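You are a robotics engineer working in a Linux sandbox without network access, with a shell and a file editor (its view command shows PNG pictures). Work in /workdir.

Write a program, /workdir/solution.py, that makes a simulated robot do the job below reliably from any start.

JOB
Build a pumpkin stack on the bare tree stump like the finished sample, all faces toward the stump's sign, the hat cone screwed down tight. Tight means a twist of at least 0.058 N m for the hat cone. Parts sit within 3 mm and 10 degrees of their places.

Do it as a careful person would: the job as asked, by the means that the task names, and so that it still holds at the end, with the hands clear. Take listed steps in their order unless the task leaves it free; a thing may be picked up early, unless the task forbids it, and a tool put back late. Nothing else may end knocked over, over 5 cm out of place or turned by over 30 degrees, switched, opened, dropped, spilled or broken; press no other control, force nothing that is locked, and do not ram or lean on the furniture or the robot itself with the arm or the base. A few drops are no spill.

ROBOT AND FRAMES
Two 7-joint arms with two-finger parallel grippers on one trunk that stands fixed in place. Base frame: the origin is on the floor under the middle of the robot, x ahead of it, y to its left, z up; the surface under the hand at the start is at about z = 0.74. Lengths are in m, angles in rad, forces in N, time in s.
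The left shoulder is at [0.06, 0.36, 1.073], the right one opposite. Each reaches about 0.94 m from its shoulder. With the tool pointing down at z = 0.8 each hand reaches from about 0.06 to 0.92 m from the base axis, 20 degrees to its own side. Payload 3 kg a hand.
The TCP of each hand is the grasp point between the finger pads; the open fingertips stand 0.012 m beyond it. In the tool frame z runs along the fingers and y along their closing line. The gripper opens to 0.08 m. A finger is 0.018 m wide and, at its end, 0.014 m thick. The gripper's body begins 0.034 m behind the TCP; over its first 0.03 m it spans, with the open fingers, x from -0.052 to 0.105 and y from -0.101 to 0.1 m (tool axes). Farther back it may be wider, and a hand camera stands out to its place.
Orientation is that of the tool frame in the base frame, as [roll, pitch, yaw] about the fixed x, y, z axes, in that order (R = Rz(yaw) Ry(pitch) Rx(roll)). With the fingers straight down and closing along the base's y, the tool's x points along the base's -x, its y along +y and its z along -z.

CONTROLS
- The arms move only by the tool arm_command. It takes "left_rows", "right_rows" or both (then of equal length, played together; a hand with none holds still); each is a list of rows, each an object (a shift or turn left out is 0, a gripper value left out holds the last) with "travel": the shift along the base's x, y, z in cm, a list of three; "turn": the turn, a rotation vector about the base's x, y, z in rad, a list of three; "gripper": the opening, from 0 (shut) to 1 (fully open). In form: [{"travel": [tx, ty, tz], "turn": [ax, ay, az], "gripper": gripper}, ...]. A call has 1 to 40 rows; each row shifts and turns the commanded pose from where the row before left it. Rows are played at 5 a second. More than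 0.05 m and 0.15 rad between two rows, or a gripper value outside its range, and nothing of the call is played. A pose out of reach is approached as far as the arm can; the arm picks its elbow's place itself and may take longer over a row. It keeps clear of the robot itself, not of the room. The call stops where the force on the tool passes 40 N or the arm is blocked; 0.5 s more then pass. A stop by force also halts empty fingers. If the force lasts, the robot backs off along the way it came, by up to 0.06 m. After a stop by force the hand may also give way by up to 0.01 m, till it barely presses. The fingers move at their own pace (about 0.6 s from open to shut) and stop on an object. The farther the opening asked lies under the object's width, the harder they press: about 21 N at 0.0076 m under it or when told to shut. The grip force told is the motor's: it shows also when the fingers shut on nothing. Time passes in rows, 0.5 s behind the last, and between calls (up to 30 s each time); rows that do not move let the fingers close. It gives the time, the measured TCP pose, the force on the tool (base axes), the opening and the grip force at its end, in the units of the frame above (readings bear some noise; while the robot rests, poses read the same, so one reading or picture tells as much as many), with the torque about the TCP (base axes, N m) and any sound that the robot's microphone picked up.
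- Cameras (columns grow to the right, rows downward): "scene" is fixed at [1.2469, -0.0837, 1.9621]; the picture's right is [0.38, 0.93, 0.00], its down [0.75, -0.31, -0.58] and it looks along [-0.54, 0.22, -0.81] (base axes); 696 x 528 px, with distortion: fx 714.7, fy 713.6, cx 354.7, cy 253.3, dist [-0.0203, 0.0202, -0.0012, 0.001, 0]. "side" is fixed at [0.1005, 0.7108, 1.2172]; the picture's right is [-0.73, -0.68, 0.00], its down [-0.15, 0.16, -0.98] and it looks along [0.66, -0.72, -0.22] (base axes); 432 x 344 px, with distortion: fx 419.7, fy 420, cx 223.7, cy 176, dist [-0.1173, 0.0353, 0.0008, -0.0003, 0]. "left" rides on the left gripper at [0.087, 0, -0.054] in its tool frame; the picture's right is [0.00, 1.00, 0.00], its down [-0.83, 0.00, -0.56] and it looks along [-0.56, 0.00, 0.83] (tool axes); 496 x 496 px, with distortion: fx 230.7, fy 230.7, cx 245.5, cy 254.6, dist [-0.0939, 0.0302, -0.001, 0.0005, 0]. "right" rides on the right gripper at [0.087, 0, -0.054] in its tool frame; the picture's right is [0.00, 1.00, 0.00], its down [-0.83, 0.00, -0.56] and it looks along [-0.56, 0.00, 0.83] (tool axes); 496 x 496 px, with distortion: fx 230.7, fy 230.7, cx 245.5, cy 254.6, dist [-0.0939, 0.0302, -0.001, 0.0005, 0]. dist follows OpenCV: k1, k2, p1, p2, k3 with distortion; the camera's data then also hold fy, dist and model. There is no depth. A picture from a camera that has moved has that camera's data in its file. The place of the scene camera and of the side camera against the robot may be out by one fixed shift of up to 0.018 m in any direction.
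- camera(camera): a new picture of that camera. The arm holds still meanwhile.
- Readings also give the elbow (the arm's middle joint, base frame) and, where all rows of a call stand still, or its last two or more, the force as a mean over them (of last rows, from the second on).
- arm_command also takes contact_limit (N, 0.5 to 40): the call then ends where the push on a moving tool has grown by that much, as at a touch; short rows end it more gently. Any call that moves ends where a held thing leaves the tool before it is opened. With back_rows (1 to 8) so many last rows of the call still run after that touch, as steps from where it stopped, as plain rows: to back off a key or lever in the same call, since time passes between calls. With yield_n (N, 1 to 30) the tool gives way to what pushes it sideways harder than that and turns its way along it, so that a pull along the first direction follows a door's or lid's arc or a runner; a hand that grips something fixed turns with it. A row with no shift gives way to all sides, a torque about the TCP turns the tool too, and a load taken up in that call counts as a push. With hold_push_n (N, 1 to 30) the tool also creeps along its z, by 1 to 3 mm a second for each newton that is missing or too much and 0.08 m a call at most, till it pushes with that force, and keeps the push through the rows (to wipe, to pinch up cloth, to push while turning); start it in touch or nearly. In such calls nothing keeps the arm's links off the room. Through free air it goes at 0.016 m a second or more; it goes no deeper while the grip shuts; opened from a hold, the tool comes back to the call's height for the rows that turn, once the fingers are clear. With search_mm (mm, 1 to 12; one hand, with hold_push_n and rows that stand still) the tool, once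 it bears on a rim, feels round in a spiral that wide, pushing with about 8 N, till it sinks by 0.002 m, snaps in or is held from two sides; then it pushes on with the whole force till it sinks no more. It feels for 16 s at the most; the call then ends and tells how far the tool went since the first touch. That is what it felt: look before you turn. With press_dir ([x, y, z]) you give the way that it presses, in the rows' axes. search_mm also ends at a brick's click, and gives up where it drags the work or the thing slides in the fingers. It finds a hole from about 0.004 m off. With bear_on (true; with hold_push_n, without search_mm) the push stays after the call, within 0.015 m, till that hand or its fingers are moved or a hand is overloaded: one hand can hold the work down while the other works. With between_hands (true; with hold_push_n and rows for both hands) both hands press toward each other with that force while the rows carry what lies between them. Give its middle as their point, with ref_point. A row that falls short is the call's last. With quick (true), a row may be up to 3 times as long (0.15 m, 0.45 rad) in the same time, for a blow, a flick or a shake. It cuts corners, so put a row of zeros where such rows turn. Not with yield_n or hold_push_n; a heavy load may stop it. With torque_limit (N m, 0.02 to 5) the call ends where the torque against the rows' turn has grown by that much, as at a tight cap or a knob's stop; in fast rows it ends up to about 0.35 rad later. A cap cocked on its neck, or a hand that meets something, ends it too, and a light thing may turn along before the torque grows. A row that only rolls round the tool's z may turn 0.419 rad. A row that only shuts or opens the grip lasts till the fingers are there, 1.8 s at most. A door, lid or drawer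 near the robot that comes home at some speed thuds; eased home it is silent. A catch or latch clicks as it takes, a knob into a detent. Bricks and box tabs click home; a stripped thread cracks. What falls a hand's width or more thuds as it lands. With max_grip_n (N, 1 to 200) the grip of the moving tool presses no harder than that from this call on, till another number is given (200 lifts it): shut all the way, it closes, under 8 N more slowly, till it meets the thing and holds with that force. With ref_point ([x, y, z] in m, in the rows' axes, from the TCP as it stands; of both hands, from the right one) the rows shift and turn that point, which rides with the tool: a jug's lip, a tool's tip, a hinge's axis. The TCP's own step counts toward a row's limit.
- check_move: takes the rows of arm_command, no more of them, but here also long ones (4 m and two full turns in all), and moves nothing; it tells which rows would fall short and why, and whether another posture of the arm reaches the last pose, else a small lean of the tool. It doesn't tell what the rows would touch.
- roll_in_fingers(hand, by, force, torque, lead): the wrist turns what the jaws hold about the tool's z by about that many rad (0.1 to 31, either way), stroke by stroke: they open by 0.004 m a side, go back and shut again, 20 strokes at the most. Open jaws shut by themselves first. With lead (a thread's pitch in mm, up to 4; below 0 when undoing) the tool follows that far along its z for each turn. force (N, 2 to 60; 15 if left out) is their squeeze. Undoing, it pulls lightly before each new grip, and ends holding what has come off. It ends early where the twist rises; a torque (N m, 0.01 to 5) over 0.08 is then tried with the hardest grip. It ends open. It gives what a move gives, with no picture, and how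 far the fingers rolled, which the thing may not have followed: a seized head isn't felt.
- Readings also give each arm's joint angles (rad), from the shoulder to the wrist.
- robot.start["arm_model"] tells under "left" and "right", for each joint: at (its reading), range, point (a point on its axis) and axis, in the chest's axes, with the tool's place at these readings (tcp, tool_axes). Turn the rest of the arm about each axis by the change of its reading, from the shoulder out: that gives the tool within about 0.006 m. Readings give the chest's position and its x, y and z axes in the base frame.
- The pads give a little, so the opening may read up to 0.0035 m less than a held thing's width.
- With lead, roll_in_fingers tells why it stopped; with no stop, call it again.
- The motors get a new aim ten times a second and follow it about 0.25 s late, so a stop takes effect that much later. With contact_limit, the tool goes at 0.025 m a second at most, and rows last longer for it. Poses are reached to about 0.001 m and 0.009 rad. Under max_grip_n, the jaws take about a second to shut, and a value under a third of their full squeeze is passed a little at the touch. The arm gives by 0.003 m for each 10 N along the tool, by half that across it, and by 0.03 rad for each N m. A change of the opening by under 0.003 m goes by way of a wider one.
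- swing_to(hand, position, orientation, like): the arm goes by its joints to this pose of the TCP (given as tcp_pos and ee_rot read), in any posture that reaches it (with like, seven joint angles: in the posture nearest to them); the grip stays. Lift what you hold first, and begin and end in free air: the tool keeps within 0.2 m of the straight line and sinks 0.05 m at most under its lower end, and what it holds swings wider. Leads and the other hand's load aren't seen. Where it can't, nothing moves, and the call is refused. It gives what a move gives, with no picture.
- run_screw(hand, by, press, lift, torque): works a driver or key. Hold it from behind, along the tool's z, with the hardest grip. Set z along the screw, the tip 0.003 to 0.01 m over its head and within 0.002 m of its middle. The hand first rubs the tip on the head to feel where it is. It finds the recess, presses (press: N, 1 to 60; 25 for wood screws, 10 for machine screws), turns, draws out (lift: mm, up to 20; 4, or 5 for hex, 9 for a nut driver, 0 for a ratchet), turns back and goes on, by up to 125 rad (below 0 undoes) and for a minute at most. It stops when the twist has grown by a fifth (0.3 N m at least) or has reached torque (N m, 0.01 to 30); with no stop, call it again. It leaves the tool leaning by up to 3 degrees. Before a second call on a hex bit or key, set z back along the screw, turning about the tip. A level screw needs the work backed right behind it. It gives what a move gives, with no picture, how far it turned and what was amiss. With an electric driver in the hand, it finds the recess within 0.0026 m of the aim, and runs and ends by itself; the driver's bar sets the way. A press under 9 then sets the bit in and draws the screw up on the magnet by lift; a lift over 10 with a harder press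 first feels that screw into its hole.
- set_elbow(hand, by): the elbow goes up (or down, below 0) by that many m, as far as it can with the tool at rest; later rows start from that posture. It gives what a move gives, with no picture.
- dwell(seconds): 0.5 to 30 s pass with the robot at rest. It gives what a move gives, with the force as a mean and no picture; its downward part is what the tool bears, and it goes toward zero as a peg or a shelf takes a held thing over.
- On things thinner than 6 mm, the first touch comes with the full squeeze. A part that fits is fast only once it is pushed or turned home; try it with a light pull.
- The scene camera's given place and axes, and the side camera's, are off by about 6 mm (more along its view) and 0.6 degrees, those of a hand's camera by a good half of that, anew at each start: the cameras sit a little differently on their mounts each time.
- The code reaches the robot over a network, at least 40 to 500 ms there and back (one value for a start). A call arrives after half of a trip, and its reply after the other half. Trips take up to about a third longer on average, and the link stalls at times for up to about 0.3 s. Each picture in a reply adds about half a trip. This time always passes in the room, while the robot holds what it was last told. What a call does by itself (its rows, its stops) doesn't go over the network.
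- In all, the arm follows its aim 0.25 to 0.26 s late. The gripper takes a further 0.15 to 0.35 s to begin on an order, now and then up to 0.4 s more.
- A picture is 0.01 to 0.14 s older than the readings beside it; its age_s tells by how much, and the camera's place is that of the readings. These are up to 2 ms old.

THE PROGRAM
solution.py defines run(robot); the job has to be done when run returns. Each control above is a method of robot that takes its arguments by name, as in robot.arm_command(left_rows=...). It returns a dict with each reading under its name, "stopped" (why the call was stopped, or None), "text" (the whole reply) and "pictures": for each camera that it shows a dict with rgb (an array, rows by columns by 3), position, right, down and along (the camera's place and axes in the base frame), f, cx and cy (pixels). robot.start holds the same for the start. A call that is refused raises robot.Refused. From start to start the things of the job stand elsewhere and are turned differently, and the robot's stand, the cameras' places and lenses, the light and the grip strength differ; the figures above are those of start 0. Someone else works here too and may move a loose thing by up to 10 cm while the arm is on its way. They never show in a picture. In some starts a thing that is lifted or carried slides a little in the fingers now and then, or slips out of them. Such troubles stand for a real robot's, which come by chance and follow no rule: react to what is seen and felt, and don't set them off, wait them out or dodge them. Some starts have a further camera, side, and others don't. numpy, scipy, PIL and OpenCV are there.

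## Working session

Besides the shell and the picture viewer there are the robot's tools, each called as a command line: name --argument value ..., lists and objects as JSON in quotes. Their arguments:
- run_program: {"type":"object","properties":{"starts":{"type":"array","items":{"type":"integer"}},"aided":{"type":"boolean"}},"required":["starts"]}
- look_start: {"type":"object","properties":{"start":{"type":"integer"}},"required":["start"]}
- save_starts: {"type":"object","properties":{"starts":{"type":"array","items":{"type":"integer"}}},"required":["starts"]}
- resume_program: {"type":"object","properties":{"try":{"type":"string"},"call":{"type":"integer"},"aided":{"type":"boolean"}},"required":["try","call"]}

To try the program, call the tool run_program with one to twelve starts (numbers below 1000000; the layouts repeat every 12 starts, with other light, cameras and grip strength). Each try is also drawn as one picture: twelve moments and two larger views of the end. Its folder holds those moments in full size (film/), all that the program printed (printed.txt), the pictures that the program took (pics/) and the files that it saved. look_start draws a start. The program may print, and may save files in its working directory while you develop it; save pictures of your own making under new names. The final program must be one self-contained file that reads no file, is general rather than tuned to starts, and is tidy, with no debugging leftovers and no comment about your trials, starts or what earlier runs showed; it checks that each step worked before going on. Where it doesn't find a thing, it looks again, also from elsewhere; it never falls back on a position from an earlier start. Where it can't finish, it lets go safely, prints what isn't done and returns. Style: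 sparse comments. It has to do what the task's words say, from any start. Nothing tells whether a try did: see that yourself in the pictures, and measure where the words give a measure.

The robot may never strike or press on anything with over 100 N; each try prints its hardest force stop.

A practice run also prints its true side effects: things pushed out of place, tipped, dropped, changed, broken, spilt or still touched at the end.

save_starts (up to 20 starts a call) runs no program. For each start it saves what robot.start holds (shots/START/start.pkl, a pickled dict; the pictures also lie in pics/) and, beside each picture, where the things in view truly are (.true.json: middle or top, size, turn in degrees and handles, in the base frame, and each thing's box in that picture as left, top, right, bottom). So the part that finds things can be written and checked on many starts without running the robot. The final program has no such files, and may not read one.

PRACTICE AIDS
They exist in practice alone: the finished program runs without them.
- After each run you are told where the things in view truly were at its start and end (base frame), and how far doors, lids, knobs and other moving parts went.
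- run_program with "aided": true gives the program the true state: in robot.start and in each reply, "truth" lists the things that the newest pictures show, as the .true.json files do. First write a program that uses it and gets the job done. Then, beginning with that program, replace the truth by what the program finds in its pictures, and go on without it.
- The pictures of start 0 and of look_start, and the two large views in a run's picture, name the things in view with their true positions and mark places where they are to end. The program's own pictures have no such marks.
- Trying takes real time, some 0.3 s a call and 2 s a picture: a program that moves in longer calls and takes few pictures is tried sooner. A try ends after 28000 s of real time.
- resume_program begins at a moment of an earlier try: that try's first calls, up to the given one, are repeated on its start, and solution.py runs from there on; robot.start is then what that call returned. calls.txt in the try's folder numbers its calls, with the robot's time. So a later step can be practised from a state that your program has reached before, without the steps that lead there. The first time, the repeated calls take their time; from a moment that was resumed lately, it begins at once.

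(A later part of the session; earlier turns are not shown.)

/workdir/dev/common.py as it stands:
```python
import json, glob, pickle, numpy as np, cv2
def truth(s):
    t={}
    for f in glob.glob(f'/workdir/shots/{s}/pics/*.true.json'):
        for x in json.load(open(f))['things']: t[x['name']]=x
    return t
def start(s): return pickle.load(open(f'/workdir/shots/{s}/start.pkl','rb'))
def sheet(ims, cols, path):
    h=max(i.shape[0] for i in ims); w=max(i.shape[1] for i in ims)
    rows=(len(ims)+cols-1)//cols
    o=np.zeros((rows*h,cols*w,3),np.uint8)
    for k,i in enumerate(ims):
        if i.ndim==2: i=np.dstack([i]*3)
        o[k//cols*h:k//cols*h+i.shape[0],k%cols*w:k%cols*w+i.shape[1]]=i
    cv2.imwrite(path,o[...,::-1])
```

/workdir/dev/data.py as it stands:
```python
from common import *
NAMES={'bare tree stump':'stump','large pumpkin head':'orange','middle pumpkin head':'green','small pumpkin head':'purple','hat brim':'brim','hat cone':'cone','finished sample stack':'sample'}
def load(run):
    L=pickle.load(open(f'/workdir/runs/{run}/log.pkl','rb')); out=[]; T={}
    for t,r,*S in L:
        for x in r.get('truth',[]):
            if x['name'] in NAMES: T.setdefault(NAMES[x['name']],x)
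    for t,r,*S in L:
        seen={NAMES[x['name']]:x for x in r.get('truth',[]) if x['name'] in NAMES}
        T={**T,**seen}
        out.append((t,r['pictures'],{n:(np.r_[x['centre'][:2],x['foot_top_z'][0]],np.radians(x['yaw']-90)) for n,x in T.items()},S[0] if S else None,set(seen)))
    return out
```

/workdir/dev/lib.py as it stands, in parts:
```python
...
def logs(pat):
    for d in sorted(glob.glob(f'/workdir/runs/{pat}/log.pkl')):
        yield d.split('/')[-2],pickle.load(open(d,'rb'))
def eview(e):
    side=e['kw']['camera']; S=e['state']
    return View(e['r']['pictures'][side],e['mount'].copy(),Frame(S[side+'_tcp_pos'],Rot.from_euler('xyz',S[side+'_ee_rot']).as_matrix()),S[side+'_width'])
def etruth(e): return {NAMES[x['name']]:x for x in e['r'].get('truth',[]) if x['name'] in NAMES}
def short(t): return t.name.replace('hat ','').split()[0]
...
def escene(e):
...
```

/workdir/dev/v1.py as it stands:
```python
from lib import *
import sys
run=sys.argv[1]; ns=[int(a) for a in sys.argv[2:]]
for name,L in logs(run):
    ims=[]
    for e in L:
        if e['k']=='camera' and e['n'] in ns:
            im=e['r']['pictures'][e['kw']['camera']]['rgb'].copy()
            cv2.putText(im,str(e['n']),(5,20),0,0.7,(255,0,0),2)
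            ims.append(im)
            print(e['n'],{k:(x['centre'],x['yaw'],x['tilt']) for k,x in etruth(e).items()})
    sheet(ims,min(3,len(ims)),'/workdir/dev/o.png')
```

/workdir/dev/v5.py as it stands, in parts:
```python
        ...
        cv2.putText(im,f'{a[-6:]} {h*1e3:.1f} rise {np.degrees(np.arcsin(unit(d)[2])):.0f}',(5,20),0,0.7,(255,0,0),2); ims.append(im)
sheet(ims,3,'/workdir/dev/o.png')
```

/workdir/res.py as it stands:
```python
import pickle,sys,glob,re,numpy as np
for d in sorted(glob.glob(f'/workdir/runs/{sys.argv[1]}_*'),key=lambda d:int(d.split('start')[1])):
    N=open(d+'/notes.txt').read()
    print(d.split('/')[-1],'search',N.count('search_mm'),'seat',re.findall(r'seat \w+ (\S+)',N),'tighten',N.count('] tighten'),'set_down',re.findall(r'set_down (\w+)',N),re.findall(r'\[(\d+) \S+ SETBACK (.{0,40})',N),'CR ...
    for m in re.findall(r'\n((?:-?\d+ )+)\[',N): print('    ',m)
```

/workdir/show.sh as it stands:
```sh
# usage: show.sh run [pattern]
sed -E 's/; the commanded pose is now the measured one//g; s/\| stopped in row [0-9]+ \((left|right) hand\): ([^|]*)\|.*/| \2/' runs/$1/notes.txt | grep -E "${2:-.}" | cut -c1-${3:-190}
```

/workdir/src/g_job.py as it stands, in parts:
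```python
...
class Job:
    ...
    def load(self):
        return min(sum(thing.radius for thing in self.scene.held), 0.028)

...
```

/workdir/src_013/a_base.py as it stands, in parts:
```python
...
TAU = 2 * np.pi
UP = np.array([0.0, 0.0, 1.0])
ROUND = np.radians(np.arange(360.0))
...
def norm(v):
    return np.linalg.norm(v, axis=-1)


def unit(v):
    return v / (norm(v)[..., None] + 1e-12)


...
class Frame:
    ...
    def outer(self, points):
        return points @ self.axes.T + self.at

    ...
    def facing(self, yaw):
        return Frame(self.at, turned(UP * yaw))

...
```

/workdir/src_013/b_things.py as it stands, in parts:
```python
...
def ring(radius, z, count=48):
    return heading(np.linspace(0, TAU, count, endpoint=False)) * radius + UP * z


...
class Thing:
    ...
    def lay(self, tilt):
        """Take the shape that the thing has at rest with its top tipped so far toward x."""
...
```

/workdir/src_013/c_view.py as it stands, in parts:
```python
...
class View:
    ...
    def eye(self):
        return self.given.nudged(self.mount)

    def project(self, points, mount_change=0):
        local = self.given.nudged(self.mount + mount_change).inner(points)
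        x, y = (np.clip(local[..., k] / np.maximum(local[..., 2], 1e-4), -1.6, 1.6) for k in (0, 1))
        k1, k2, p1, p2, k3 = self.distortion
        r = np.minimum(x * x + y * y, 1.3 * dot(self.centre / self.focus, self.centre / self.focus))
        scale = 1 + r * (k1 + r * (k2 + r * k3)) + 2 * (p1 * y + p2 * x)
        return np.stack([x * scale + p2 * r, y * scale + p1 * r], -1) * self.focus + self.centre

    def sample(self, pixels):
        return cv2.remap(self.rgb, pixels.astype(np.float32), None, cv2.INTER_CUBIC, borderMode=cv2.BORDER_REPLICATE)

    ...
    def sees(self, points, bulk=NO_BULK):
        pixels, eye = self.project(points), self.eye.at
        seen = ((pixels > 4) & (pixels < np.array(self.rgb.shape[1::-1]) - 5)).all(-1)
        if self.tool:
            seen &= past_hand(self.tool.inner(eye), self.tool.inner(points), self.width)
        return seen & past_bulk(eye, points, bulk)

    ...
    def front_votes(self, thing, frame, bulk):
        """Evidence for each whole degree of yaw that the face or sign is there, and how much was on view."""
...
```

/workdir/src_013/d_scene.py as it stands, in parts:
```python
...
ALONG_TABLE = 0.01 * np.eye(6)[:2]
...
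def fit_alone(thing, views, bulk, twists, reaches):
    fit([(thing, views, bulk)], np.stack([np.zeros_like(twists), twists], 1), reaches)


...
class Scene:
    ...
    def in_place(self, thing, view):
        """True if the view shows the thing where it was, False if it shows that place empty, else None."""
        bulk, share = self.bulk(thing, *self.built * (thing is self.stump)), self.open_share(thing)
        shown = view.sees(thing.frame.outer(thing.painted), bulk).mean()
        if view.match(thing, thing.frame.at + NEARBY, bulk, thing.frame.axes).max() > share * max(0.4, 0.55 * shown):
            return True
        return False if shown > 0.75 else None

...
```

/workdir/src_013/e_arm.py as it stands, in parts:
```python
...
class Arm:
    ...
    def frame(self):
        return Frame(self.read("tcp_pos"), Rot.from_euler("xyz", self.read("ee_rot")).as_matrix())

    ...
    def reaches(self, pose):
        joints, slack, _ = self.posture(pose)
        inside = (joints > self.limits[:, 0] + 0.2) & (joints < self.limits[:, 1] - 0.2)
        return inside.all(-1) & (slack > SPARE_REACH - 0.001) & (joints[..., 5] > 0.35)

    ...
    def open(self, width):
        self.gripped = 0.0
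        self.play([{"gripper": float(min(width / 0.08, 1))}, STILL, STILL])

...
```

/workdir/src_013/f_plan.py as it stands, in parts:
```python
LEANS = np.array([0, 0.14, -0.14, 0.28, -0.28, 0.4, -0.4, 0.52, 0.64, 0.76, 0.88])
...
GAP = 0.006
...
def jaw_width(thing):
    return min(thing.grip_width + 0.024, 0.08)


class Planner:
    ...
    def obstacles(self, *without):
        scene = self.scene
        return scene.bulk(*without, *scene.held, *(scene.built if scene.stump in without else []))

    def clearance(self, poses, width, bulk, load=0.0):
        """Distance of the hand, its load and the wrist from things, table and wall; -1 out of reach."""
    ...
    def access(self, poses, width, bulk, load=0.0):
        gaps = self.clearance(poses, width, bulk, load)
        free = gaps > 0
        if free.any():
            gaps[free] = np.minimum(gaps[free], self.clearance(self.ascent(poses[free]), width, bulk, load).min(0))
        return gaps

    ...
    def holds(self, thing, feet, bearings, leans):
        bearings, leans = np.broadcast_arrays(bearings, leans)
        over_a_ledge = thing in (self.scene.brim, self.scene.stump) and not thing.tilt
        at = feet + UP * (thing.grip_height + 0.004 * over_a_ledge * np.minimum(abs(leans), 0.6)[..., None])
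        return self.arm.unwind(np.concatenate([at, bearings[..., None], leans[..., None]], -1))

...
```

```bash
cd /workdir; python res.py 013 | cut -c1-250; bash show.sh 013_start46 . 150 | sed -n '/place green/,/place purple/p' | grep -v "contact_limit\|stump err.*True v.$" | sed -E "s/\{'hold_push_n': 4, 'search_mm': 3\}/search/" | cut -c1-150 | head -90
```

```text
013_start36 search 0 seat [] tighten 0 set_down ['stump'] [('30', 'the orange pumpkin is not where it was'), ('37', 'the orange pumpkin cannot be reached'), ('40', 'the orange pumpkin cannot be reached'), ('43', 'the orange pumpkin cannot be reached'
013_start37 search 7 seat ['-0.5', '-0.4', '-0.4', '-0.7', '3.4', '-0.9'] tighten 1 set_down ['stump'] [] 
     12 9 1 4 13 7 12 13 9 11 18 
013_start38 search 0 seat [] tighten 0 set_down [] [('23', 'the fingers have lost their hold'), ('30', 'the orange pumpkin cannot be reached'), ('33', 'the orange pumpkin cannot be reached'), ('36', 'the orange pumpkin cannot be reached'), ('39', 'th
013_start39 search 3 seat ['-0.3', '-1.2', '-0.9', '-0.2', '3.9', '-0.3'] tighten 1 set_down [] [] 
     7 11 9 9 8 11 12 11 7 13 17 
013_start40 search 3 seat ['0.4', '-0.4', '-1.2', '-0.6', '3.9', '0.5'] tighten 1 set_down [] [('107', 'the hand met something at the hat brim')] 
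     5 11 1 11 2 9 6 13 10 10 11 17 
013_start41 search 3 seat ['-0.0', '-0.4', '-0.4', '-0.4', '2.3', '0.8'] tighten 1 set_down [] [('46', 'the green pumpkin is not where it was')] 
     11 7 5 8 8 6 10 17 17 
013_start42 search 5 seat ['0.1', '-0.5', '0.1', '-0.5', '3.7', '0.3'] tighten 1 set_down [] [('21', 'the orange pumpkin is not where it was')] 
     2 5 7 8 12 7 8 13 2 13 10 12 18 19 
013_start43 search 0 seat ['0.1', '-0.2', '0.3', 'inf', '1.5', '-0.4', '-0.7'] tighten 1 set_down ['stump'] [] 
     9 9 0 8 13 16 18 16 
013_start44 search 2 seat ['0.1', '-0.1', '-0.5', '0.3', '3.8', '0.6'] tighten 1 set_down [] [] 
     6 9 3 8 5 4 7 11 10 13 12 16 
013_start45 search 1 seat ['0.3', '-0.9', '0.3', '0.2', '3.2', '-0.1'] tighten 1 set_down ['stump'] [('27', 'the fingers have lost their hold')] 
     8 10 7 6 9 10 10 11 12 15 17 
013_start46 search 32 seat ['0.7', '0.1', '-0.7', '0.1', '-0.7', '-1.4'] tighten 1 set_down [] [('47', 'the green pumpkin is not where it was'), ('56', 'the green pumpkin lies otherwise than it'), ('91', 'the green pumpkin does not go onto the p'), (
     4 9 7 8 11 11 7 14 12 11 17 
013_start47 search 1 seat ['0.4', '0.9', '0.8', '-0.4', '-0.6', '-1.1'] tighten 1 set_down [] [('35', 'the orange pumpkin lies otherwise than i'), ('153', 'the hat cone is not where it was')] 
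     14 9 9 17 6 15 12 
[41 99s] place green pumpkin
[41 99s]      green err [-0.6  0.3  1.4] yaw -0.8 tilt 0/0 True v12
[41 99s] pick green pumpkin [ 0.6544 -0.3197  0.9004  3.927   0.    ]
[44 106s]   look [ 0.65 -0.32  1.13  3.93  0.  ] 
[47 115s]   look [ 0.65 -0.32  0.95  3.93  0.  ] g
[47 115s] SETBACK the green pumpkin is not where it was
[47 115s] recover green pumpkin
[50 120s]   look [ 0.6  -0.3   1.21  3.34  0.25] 
[50 120s]      green err [-0.1 -0.   1.4] yaw -178.0 tilt 0/0 True v2
[50 120s] pick green pumpkin [ 0.7449 -0.308   0.9004  1.0472  0.76  ]
[53 127s]   look [ 0.74 -0.31  1.13  1.04  0.76] 
[56 137s]   look [ 0.74 -0.31  0.95  1.05  0.76] 
[56 137s]      green err [ 0.2 -0.1  1.4] yaw -134.1 tilt 0/0 True v4
[56 137s]     cal [ 6.6  1.3 -1.5  1.1  3.2 -2.5] [ 0.6358 -0.2998  0.8806]
[56 137s] SETBACK the green pumpkin lies otherwise than it seemed
[56 137s] recover green pumpkin
[59 145s]   look [ 0.6  -0.3   1.21  3.35  0.25] 
[59 145s]      green err [0.4 0.2 0.6] yaw -133.1 tilt 0/0 True v5
[59 145s] pick green pumpkin [ 0.7454 -0.3078  0.8996  1.0472  0.76  ]
[62 152s]   look [ 0.75 -0.31  1.13  1.05  0.76] 
[65 162s]   look [ 0.75 -0.31  0.95  1.05  0.76] 
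[65 162s]      green err [0.5 0.2 0.6] yaw -133.9 tilt 0/0 True v7
[65 162s]     cal [ 6.7  1.3 -1.5  1.   3.  -2.5] [ 0.6358 -0.2998  0.8806]
[69 168s]      settle True [ 0.3  0.2 -0.4  0.3  1. ]
[70 170s] thread green pumpkin
[73 181s]   look [ 0.53 -0.33  1.08  1.97  0.76] green err [-0.4  0.3  1.1] yaw -132.7 tilt 0/0 True v0 w 0.0467 hold [-0.0131  0.      0.0134] 
[73 181s]      in_hand [ 0.3 -0.3 -0.5] [ 1.7  2.4 -1.8] green err [-0.6  0.1  1.7] yaw -130.2 tilt 0/0 True v0
[77 185s]      settle True [-0.1 -0.2  0.6  1.1  3. ]
[79 204s]   call search z 1.0446 F [-0.2, 3.5, 6.0] M 0.0 | None |  []
[82 223s]   call search z 1.0452 F [-0.2, 2.2, 3.2] M -0.03 | None |  []
[85 242s]   call search z 1.0445 F [1.8, 2.5, 2.7] M 0.02 | None |  []
[88 262s]   call search z 1.0439 F [2.4, 1.7, 2.9] M -0.01 | None |  []
[91 281s]   call search z 1.0439 F [-1.2, 0.8, 4.3] M 0.0 | None |  []
[91 281s] SETBACK the green pumpkin does not go onto the post
[91 281s] recover green pumpkin
[93 285s]   look [ 0.6  -0.3   1.21  3.36  0.25] green err [-0.1  0.1  0. ] yaw -127.9 tilt 0/29 True v0 w 0.0463 hold [-0.0131  0.      0.0134] s
[93 285s] thread green pumpkin
[96 293s]   look [ 0.53 -0.33  1.08  1.96  0.76] green err [-0.1 -0.1  0.6] yaw -133.2 tilt 0/1 True v0 w 0.0463 hold [-0.0131  0.      0.0134] 
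[96 293s]      in_hand [ 0.4 -0.5 -0.5] [ 3.5  1.2 -3.8] green err [-0.5 -0.4  1.2] yaw -128.1 tilt 0/1 True v0
[100 297s]      settle True [ 0.3 -0.1 -0.2  3.   1. ]
[102 316s]   call search z 1.0442 F [1.9, 0.3, 1.6] M -0.01 | None |  []
[105 336s]   call search z 1.0441 F [2.1, -0.6, 3.6] M 0.0 | None |  []
[108 355s]   call search z 1.0444 F [0.8, -3.6, 3.2] M 0.03 | None |  []
[111 374s]   call search z 1.044 F [3.1, 1.4, 3.5] M -0.01 | None |  []
[114 394s]   call search z 1.0441 F [0.9, 3.6, 4.3] M -0.03 | None |  []
[114 394s] SETBACK the green pumpkin does not go onto the post
[114 394s] recover green pumpkin
[116 398s]   look [ 0.6  -0.31  1.21  3.35  0.25] green err [ 0.  -0.3  0.5] yaw -128.1 tilt 0/29 True v0 w 0.0463 hold [-0.0131  0.      0.0134] s
[116 398s] thread green pumpkin
[119 406s]   look [ 0.53 -0.33  1.08  1.96  0.76] green err [-0.1  0.8  0.7] yaw -132.3 tilt 0/1 True v0 w 0.0463 hold [-0.0131  0.      0.0134] 
[119 406s]      in_hand [ 0.  -0.4 -0.4] [ 2.3 -0.2 -2.5] green err [-0.4  0.4  1. ] yaw -128.9 tilt 0/1 True v0
[123 410s]      settle True [-0.2 -0.1 -0.4  8.6  2. ]
[125 429s]   call search z 1.0443 F [3.3, 0.6, 2.2] M 0.05 | None |  []
[128 448s]   call search z 1.0439 F [1.0, 1.5, 3.8] M 0.01 | None |  []
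[131 468s]   call search z 1.0443 F [0.8, -2.5, 3.5] M -0.02 | None |  []
[134 487s]   call search z 1.0446 F [1.1, 2.2, 3.2] M 0.01 | None |  []
[137 506s]   call search z 1.0439 F [2.1, 1.5, 2.4] M -0.01 | None |  []
[137 506s] SETBACK the green pumpkin does not go onto the post
[137 506s] recover green pumpkin
[139 510s]   look [ 0.6  -0.3   1.21  3.34  0.25] green err [-0.7  0.   0.8] yaw -127.5 tilt 0/28 True v0 w 0.0463 hold [-0.0131  0.      0.0134] s
[139 510s] thread green pumpkin
[142 518s]   look [ 0.53 -0.33  1.08  1.96  0.76] green err [0.  0.2 0.5] yaw -132.3 tilt 0/1 True v0 w 0.0463 hold [-0.0131  0.      0.0134] 
[142 518s]      in_hand [ 0.3 -0.2 -0.4] [ 2.   1.5 -2.1] green err [-0.1  0.1  1. ] yaw -129.4 tilt 0/1 True v0
[146 522s]      settle True [-0.2 -0.   0.2 -4.8 -0. ]
[148 541s]   call search z 1.0444 F [-1.6, -3.2, 7.1] M 0.03 | None |  []
[151 560s]   call search z 1.0442 F [3.7, -1.0, 4.4] M 0.0 | None |  []
[154 579s]   call search z 1.0442 F [3.2, 0.8, 6.0] M 0.02 | None |  []
[157 598s]   call search z 1.0438 F [-1.0, 0.1, 4.1] M 0.0 | None |  []
[160 618s]   call search z 1.044 F [2.5, -1.5, 3.7] M -0.01 | None |  []
[160 618s] SETBACK the green pumpkin does not go onto the post
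[160 618s] recover green pumpkin
[162 622s]   look [ 0.6  -0.3   1.21  3.35  0.26] green err [-0.8  0.6 -0.1] yaw -127.4 tilt 0/28 True v0 w 0.0463 hold [-0.0131  0.      0.0134] s
[162 622s] thread green pumpkin
[165 630s]   look [ 0.53 -0.33  1.08  1.96  0.76] green err [0.  0.6 0.6] yaw -132.4 tilt 0/0 True v0 w 0.0463 hold [-0.0131  0.      0.0134] 
[165 630s]      in_hand [ 0.7 -0.3 -0.7] [ 3.5  1.3 -3.6] green err [-0.3  0.6  1.6] yaw -127.4 tilt 0/0 True v0
[169 634s]      settle True [ 0.1  0.4 -0.9 -6.7 -1. ]
[171 653s]   call search z 1.0443 F [1.6, -2.4, 3.2] M -0.03 | None |  []
[174 672s]   call search z 1.0439 F [-2.3, -1.2, 5.8] M -0.02 | None |  []
[177 692s]   call search z 1.0438 F [3.3, -1.6, 2.5] M 0.0 | None |  []
[180 711s]   call search z 1.0444 F [3.7, 1.9, 6.5] M 0.0 | None |  []
[183 730s]   call search z 1.0436 F [2.2, 1.4, 3.2] M -0.01 | None |  []
[183 730s] SETBACK the green pumpkin does not go onto the post
[183 730s] recover green pumpkin
[185 735s]   look [ 0.6  -0.3   1.21  3.35  0.25] green err [-1.1 -0.4  0.2] yaw -127.2 tilt 0/29 True v0 w 0.0463 hold [-0.0131  0.      0.0134] s
[185 735s] thread green pumpkin
[188 742s]   look [ 0.53 -0.33  1.08  1.97  0.76] green err [-0.5  0.8  0.4] yaw -132.0 tilt 0/1 True v0 w 0.0463 hold [-0.0131  0.      0.0134] 
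[188 742s]      in_hand [ 0.7 -0.2 -0.8] [ 3.4  0.9 -3.6] green err [-0.6  0.6  1.5] yaw -127.1 tilt 0/1 True v0
[192 746s]      settle True [ 0.9 -0.6  0.5 -6.   1. ]
[194 765s]   call search z 1.0439 F [2.7, 0.3, 3.4] M 0.01 | None |  []
[197 784s]   call search z 1.0436 F [0.7, -0.4, 5.4] M 0.0 | None |  []
```

```bash
cd /workdir/dev && cat > v6.py <<'E'
from lib import *
import sys
# run thing n...
ims=[]
for name,L in logs(sys.argv[1]):
    for n in sys.argv[3:]:
        e=L[int(n)-1]; v=eview(e); T=etruth(e); x=T.get(sys.argv[2])
        if not x: continue
        im=e['r']['pictures'][e['kw']['camera']]['rgb']
        c=np.array(x['centre']); h=int(np.clip(230*0.045/norm(v.eye.at-c),20,120)); p=v.project(c).astype(int); x0,y0=np.clip(p-h,0,496-2*h)
        im=cv2.resize(im[y0:y0+2*h,x0:x0+2*h],(360,360),interpolation=cv2.INTER_CUBIC)
        cv2.putText(im,f'{n} yaw {x["yaw"]} t {x["tilt"]}',(5,20),0,0.6,(255,0,0),2); ims.append(im); print(n,x['centre'])
sheet(ims,min(4,len(ims)),'/workdir/dev/o.png')
E
python v6.py 013_start46 green 44 47 50 53 56 59 65 73
```

```text
44 [0.655, -0.32, 0.897]
47 [0.745, -0.308, 0.897]
50 [0.745, -0.308, 0.897]
53 [0.745, -0.308, 0.897]
56 [0.745, -0.308, 0.897]
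59 [0.745, -0.308, 0.897]
65 [0.745, -0.308, 0.897]
73 [0.529, -0.333, 1.08]
```

View /workdir/dev/o.png

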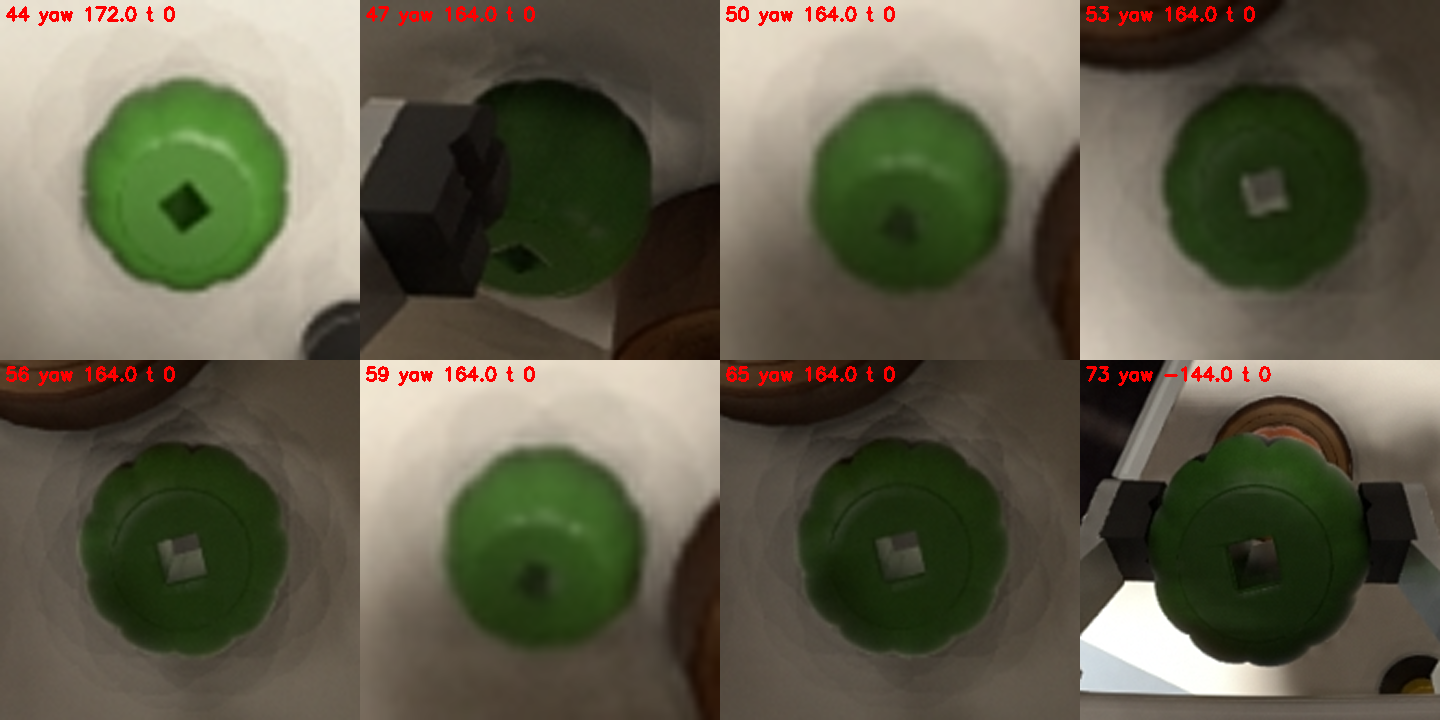

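```bash
cd /workdir/dev && cat > t14.py <<'E'
from lib import *
import sys
R=[]
for pat in sys.argv[1:]:
  for name,L in logs(pat):
    for e in L:
        if 'frames' not in e or not e['frames']['sample'] or e['n']>400: continue
        T=etruth(e); sc,v,P=escene(e)
        for t in sc.loose:
            x=T.get(short(t))
            if x and t.name!='stump': t.frame=Frame([*x['centre'][:2],e['level']]).facing(np.radians(x['yaw']-90))
        for t in sc.loose:
            x=T.get(short(t))
            if not x or t in (sc.stump,sc.cone) or x['tilt']>3 or x['centre'][2]>0.91: continue
            if not sc.in_place(t,v): continue
            bulk=sc.bulk(t); fit_alone(t,[v],bulk,ALONG_TABLE,(4,2))
            rim=t.frame.outer(ring(0.0052,t.height,360)); col=v.sample(v.project(rim)[None])[0]
            c=-(col*np.exp(4j*ROUND)[:,None]).mean(0)*v.sees(rim,bulk).all()
            d=v.eye.at-t.frame.at-UP*t.height
            vs=v.front_votes(t,t.frame,bulk)[:,::90] if t is not sc.brim else np.zeros((2,4))
            R.append(dict(run=name,n=e['n'],k=short(t),c=c,hs=np.array(t.outlines[-1][1]),st=np.array(t.step),dist=norm(d),steep=np.degrees(np.arccos(unit(d)[2])),vs=vs))
pickle.dump(R,open('t14.pkl','wb'))
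E
time python t14.py '012_*' '013_*' && cat > t15.py <<'E'
from lib import *
R=pickle.load(open('t14.pkl','rb'))
for k in ('orange','green','purple','brim'):
    for lab,sel in (('steep',lambda r:r['steep']<22),('obl',lambda r:r['steep']>=22)):
        rr=[r for r in R if r['k']==k and sel(r) and abs(r['c']).sum()>0]
        for nm,f in (('hole',lambda r:r['hs']),('chroma',lambda r:-r['st'])):
            c=np.array([r['c']@f(r) for r in rr]); ok=abs(c)>2; a=abs(np.degrees(np.angle(c[ok]))/4)
            print(k,lab,nm,len(rr),ok.sum(),'amp',np.median(abs(c)).round(1),np.percentile(a,[50,90,99]).round(1) if ok.any() else '',(a>8).sum())
print('false sides')
for r in sorted(R,key=lambda r:-r['vs'][0,1:].max())[:14]: print(r['run'],r['n'],r['k'],round(r['dist'],2),round(r['steep']),r['vs'].round(2).tolist())
print('missed')
for r in sorted(R,key=lambda r:r['vs'][0,0])[:10]: print(r['run'],r['n'],r['k'],round(r['dist'],2),round(r['steep']),r['vs'].round(2).tolist())
E
python t15.py
```

```text
orange steep hole 39 34 amp 5.9 [ 0.6  2.  27.5] 1
orange steep chroma 39 4 amp 0.3 [43.9 44.5 44.6] 3
orange obl hole 124 99 amp 4.4 [0.9 3.2 4.2] 0
orange obl chroma 124 9 amp 0.5 [0.7 2.  2.9] 0
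green steep hole 65 57 amp 7.7 [ 0.6  1.7 44.5] 5
green steep chroma 65 12 amp 1.1 [42.8 44.2 44.9] 9
green obl hole 197 151 amp 4.2 [0.6 2.2 7. ] 1
green obl chroma 197 11 amp 0.5 [ 1.8 44.5 44.7] 5
purple steep hole 87 74 amp 5.4 [0.4 1.3 3.2] 0
purple steep chroma 87 8 amp 0.8 [43.1 44.3 44.5] 7
purple obl hole 249 159 amp 2.7 [0.8 2.5 5. ] 0
purple obl chroma 249 6 amp 0.3 [0.9 1.3 1.6] 0
brim steep hole 120 112 amp 6.1 [0.6 1.5 3.1] 0
brim steep chroma 120 68 amp 2.5 [0.7 2.6 4. ] 0
brim obl hole 330 248 amp 3.8 [0.8 2.3 8. ] 3
brim obl chroma 330 130 amp 1.5 [ 0.9  2.9 16.1] 3
false sides
012_start31 12 green 0.32 69 [[0.0, 0.0, 0.2, -0.37], [-0.0, -0.0, 0.27, 0.37]]
013_start46 47 green 0.19 62 [[0.0, -0.51, 0.17, 0.0], [-0.0, 0.55, 0.36, -0.0]]
012_start30 45 purple 0.21 63 [[-0.0, 0.0, 0.15, 0.0], [0.0, 0.0, 0.8, 0.0]]
012_start27 37 purple 0.52 57 [[-0.0, 0.0, 0.06, -0.26], [-0.0, -0.0, 0.07, 0.31]]
012_start32 13 purple 0.11 39 [[0.0, -0.0, 0.06, -0.3], [-0.0, -0.0, 0.12, 0.35]]
013_start44 13 purple 0.11 40 [[0.0, 0.0, 0.05, -0.28], [-0.0, -0.0, 0.12, 0.32]]
012_start27 39 purple 0.48 65 [[0.0, 0.0, 0.04, -0.37], [-0.0, -0.0, 0.05, 0.37]]
013_start42 51 purple 0.34 55 [[0.0, -0.0, 0.03, -0.46], [0.0, -0.0, 0.06, 0.47]]
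013_start42 87 purple 0.39 52 [[0.0, 0.0, 0.03, -0.38], [0.0, -0.0, 0.04, 0.38]]
013_start41 37 purple 0.5 56 [[0.0, 0.0, -0.32, 0.02], [-0.0, 0.0, 0.33, 0.05]]
013_start42 49 purple 0.38 46 [[0.0, 0.0, 0.02, -0.34], [0.0, 0.0, 0.04, 0.35]]
013_start43 32 green 0.17 22 [[0.0, 0.0, 0.01, -0.07], [0.0, -0.0, 0.02, 0.07]]
012_start30 39 purple 0.39 60 [[0.0, 0.0, 0.01, -0.44], [0.0, 0.0, 0.06, 0.44]]
012_start32 58 green 0.26 48 [[0.0, -0.46, 0.01, 0.0], [0.0, 0.48, 0.07, -0.0]]
missed
013_start47 12 orange 0.42 68 [[-0.1, 0.0, 0.0, -0.04], [0.43, 0.0, 0.0, 0.05]]
012_start34 20 orange 0.44 54 [[-0.07, 0.0, 0.0, -0.02], [0.36, 0.0, -0.0, 0.02]]
013_start38 10 green 0.56 63 [[-0.07, 0.0, 0.0, -0.11], [0.24, -0.0, -0.0, 0.13]]
013_start45 10 green 0.38 50 [[-0.06, -0.25, 0.0, 0.0], [0.17, 0.26, -0.0, -0.0]]
012_start33 10 green 0.39 49 [[-0.06, -0.21, 0.0, 0.0], [0.17, 0.25, -0.0, 0.0]]
012_start34 30 orange 0.4 73 [[-0.04, -0.15, 0.0, -0.0], [0.14, 0.45, -0.0, -0.0]]
012_start26 10 green 0.59 62 [[-0.02, 0.0, -0.0, -0.11], [0.23, -0.0, -0.0, 0.13]]
012_start34 28 orange 0.45 57 [[-0.02, -0.29, 0.0, 0.0], [0.1, 0.33, 0.0, 0.0]]
012_start24 36 orange 0.46 37 [[-0.01, -0.07, -0.0, -0.0], [0.17, 0.07, -0.0, -0.0]]
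012_start35 18 green 0.41 52 [[-0.01, -0.22, 0.0, 0.0], [0.17, 0.24, 0.0, -0.0]]
real	0m22.438s
user	0m20.867s
sys	0m1.102s
```

```bash
cd /workdir/dev && cat > v7.py <<'E'
from lib import *
import sys
ims=[]
for a in sys.argv[1:]:
  run,n,k=a.split(':')
  for name,L in logs(run.replace('s','_start')):
        e=L[int(n)-1]; v=eview(e); T=etruth(e); x=T.get(k)
        im=e['r']['pictures'][e['kw']['camera']]['rgb']
        c=np.array(x['centre']); h=int(np.clip(230*0.06/norm(v.eye.at-c),20,120)); p=v.project(c).astype(int); x0,y0=np.clip(p-h,0,496-2*h)
        im=cv2.resize(im[y0:y0+2*h,x0:x0+2*h],(330,330),interpolation=cv2.INTER_CUBIC)
        cv2.putText(im,a,(5,20),0,0.6,(255,0,0),2); ims.append(im)
sheet(ims,min(4,len(ims)),'/workdir/dev/o.png')
E
python v7.py 012s31:12:green 013s46:47:green 012s30:45:purple 012s27:37:purple 012s32:13:purple 013s47:12:orange 012s34:20:orange 013s38:10:green 013s45:10:green 012s34:30:orange 012s24:36:orange 012s35:18:green; python - <<'E'
import pickle,numpy as np
R=pickle.load(open('t14.pkl','rb'))
for r in R:
    c=r['c']@r['hs']
    if abs(c)>2 and abs(np.degrees(np.angle(c))/4)>7: print(r['run'],r['n'],r['k'],round(r['steep']),round(r['dist'],2),round(abs(c),1),round(np.degrees(np.angle(c))/4))
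E
```

```text
012_start24 42 orange 12 0.13 2.5 40
012_start25 85 purple 43 0.13 3.1 8
012_start29 18 green 57 0.49 2.5 -23
012_start32 64 brim 69 0.27 4.1 -12
013_start41 52 green 17 0.28 3.1 -44
013_start42 21 brim 61 0.24 3.3 -12
013_start44 40 brim 70 0.27 3.7 -10
013_start46 53 green 4 0.32 6.4 -44
013_start46 56 green 10 0.14 5.3 45
013_start46 62 green 5 0.32 5.1 -43
013_start46 65 green 10 0.14 4.7 44
013_start47 35 green 67 0.22 2.1 8
```

View /workdir/dev/o.png

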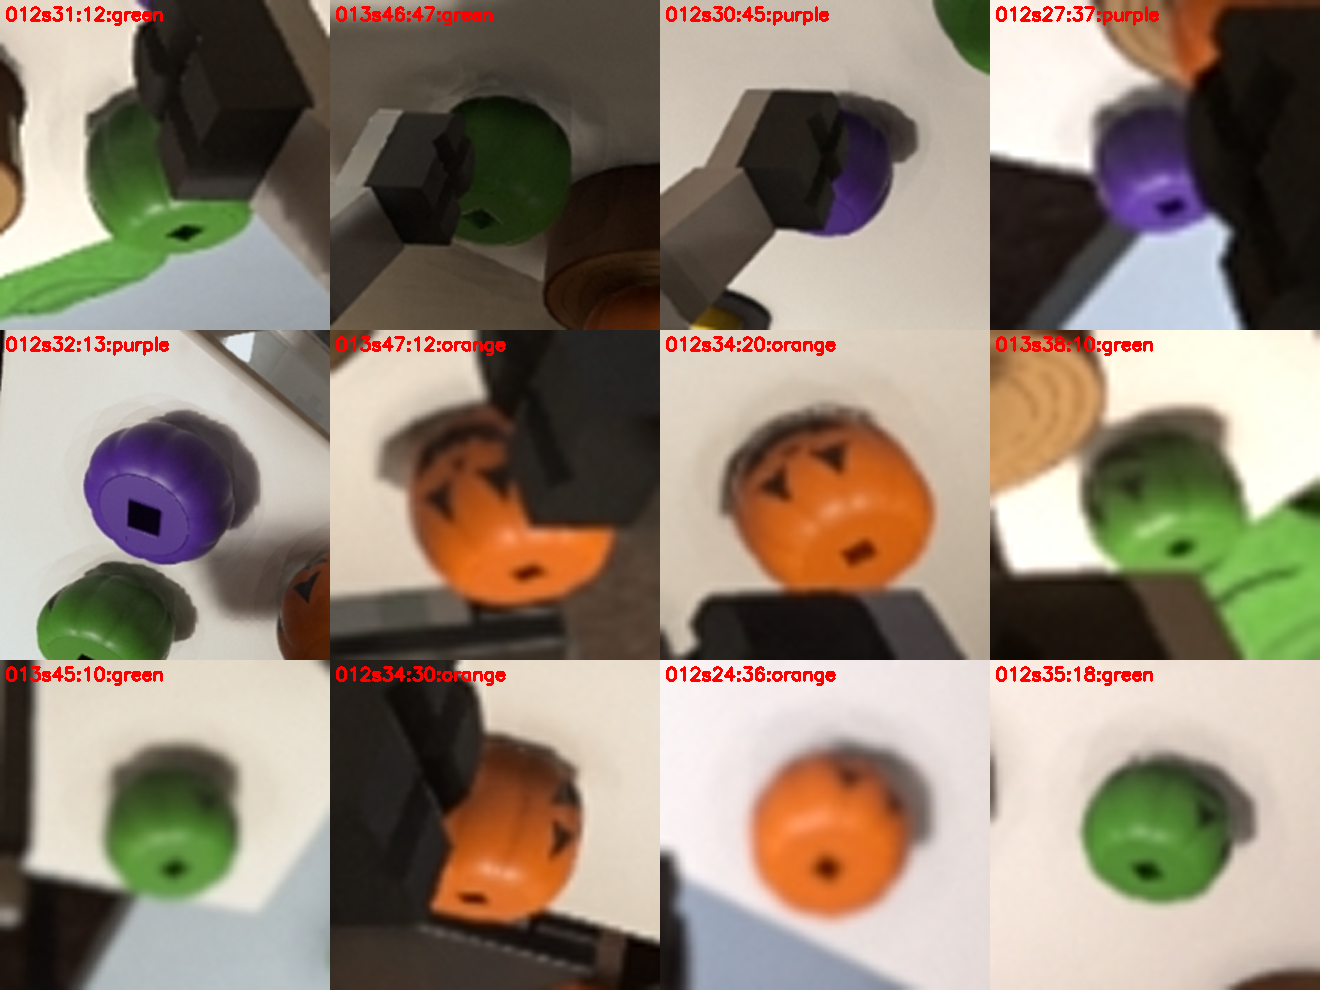

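```bash
cd /workdir/dev && cat > t12.py <<'E'
from lib import *
for run,n,k,tilt in (('013_start36',37,0,0),('013_start38',30,0,TAU/4)):
  for name,L in logs(run):
    e=[e for e in L if 'frames' in e and e['n']>n][0]
    sc,v,P=escene(e); part=sc.parts[k]; st=sc.stump.frame; part.lay(tilt)
    print(name,e['n'],st.at,np.degrees(st.yaw),part.frame.at,np.degrees(part.frame.yaw),sc.sample.frame.at,sc.wall,etruth(e)[short(part)])
    for lean in sorted(LEANS)+[1.0,1.15]:
        poses=P.holds(part,part.frame.at,ROUND[::10],lean)
        r=P.arm.reaches(poses); far=np.array([[9,9,9,0]]); w=P.clearance(poses,jaw_width(part),far); c=P.clearance(poses,jaw_width(part),P.obstacles(part)); a=P.access(poses,jaw_width(part),P.obstacles(part),.028); a2=P.access(poses,jaw_width(part),far,.028)
        print(f'{lean:5.2f}',''.join('r' if not r[i] else 'w' if w[i]<GAP else 'o' if c[i]<GAP else 'A' if a2[i]<GAP else 'a' if a[i]<GAP else '#' for i in range(36)))
E
python t12.py; cd ..; bash show.sh 013_start38 . | sed -n 8,36p | cut -c1-150; cd dev; python v1.py 013_start38 26 30 33 >/dev/null
```

```text
013_start36 40 [0.72908651 0.2437488  0.88046722] 147.15488344738452 [0.943502   0.27329681 0.88046722] 132.74351774015642 [0.79910611 0.41118341 0.88046722] [0.69465837 0.7193398  0.         0.94261409] {'name': 'large pumpkin head', 'centre': [0.944, 0.273, 0.9], 'size': [0.055, 0.055, 0.04], 'yaw': -137.0, 'tilt': 0, 'foot_top_z': [0.88, 0.92]}
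-0.40 rrrrrrrrrrrrrrrrrrrrrrrrrrrrrrrrrrrr
-0.28 rrrrrrrrrrrrrrrrrrrrrrrrrrrrrrrrrrrr
-0.14 rrrrrrrrrrrrrrrrrrrrrrrrrrrrrrrrrrrr
 0.00 rrrrrrrrrrrrrrrrrrrrrrrrrrrrrrrrrrrr
 0.14 rrrrrrrrrrrrrrrrrrrrrrrrrrrrrrrrrrrr
 0.28 rrrrrrrrrrrrrrrrrrrrrrrrrrrrrrrrrrrr
 0.40 rrrrrrrrrrrrrrrrrrrrrrrrrrrrrrrrrrrr
 0.52 orrrrrrrrrrrrrrrrrrrrrrrrrrrrrrrrrrw
 0.64 ooorrrrrrrrrrrrrrrrrrrrrrrrrrrrrrrro
 0.76 rroorrrrrrrrrrrrrrrrrrrrrrrrrrrrrrrr
 0.88 rroorrrrrrrrrrrrrrrrrrrrrrrrrrrrrrrr
 1.00 rrwwwrrrrrrrrrrrrrrrrrrrrrrrrrrrrrrr
 1.15 rrwwwrrrrrrrrrrrrrrrrrrrrrrrrrrrrrrr
013_start38 33 [ 0.4809388  -0.3677324   0.88076565] 149.0567253564123 [ 0.59146056 -0.23005713  0.88076565] 45.88217094066537 [ 0.70505711 -0.27438363  0.88076565] [1.         0.         0.         0.79802299] {'name': 'large pumpkin head', 'centre': [0.592, -0.231, 0.908], 'size': [0.055, 0.055, 0.04], 'yaw': 144.0, 'tilt': 90, 'foot_top_z': [0.869, 0.946]}
-0.40 oooorrrrrrrr####rrrrrrrroooooooooooo
-0.28 oooorrrrrrr######rrrrrrooooooooooooo
-0.14 o##orrrrrr############aooooooo##oooo
 0.00 o###rrrrroo###########ooooooo###oooo
 0.14 o##rrrrroooo#########ooooooo####oooo
 0.28 rrrrrrroooooo#######oooooooa####aoor
 0.40 rrrrrrooooooooooooooooooooo#######rr
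 0.52 rrrrrrooooooooooooooooooooo#######rr
 0.64 rrrrrroooooooooooowooooooo########rr
 0.76 rrrrrrooooooooowwwwwwwoooo#########r
 0.88 rrrrrrooooooooowwwwwwwoooo#########A
 1.00 orrrrroooooooowwwwwwwwwooo#########A
 1.15 rrrrrrwwwwwwwwwwwwwwwwwwwwwwwwwwwwww
[12 34s]   look [ 0.65 -0.1   1.01  6.72 -0.16] 
[12 34s]      orange err [ 0.4  0.9 -0.3] yaw 1.7 tilt 0/0 True v5
[12 34s]      stump err [-0.5  0.1 -0.3] yaw 0.2 tilt 0/0 True v5
[12 34s] pick orange pumpkin [ 0.5924 -0.2141  0.9017  6.545   0.    ]
[14 38s]   look [ 0.59 -0.21  1.13  6.54 -0.  ] 
[17 47s]   look [ 0.59 -0.21  0.95  6.55  0.  ] 
[17 47s]      orange err [ 0.2  0.9 -0.3] yaw 1.4 tilt 0/0 True v7
[17 47s]     cal [-2.7 -1.  -3.9 -1.6 -2.2 -0.2] [ 0.584  -0.3515  0.8808]
[21 53s]      settle True [-1.3 -0.8 -0.1  0.2  3. ]
[22 56s] thread orange pumpkin
[22 56s]      stump err [-0.4  0.1  0.8] yaw 0.5 tilt 0/0 True v7
[23 61s]   call {} z 1.1297 F [-0.6, 0.5, 0.1] M 0.0 | the held thing left the tool 
[23 61s] SETBACK the fingers have lost their hold
[23 61s] recover orange pumpkin
[26 68s]   look [ 0.54 -0.35  1.21  3.26  0.25] o
[26 68s]      stump err [-0.2  0.2  0.8] yaw 0.7 tilt 0/0 True v8
[26 68s]      orange err [-0.8 -0.1 -7.2] yaw -10.3 tilt 90/90 True v1
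[28 73s]   look [ 0.61 -0.1   1.13  2.37 -0.01] 
[30 80s]   look [ 0.61 -0.09  1.01  2.37 -0.01] 
[30 80s]      orange err [-0.5  0.9 -7.2] yaw -8.1 tilt 90/90 True v3
[30 80s]      stump err [-0.1  0.3  0.8] yaw 1.1 tilt 0/0 True v10
[30 80s] SETBACK the orange pumpkin cannot be reached
[30 80s] recover orange pumpkin
[33 86s]   look [ 0.54 -0.35  1.21  3.26  0.25] 
[33 86s]      stump err [-0.2  0.3  0.8] yaw 0.9 tilt 0/0 True v11
[33 86s]      orange err [-0.5  0.7 -7.2] yaw -7.6 tilt 90/90 True v4
[33 86s]      stump err [-0.2  0.3  0.8] yaw 0.9 tilt 0/0 True v11
[33 86s] SETBACK the orange pumpkin cannot be reached
[33 86s] recover orange pumpkin
```

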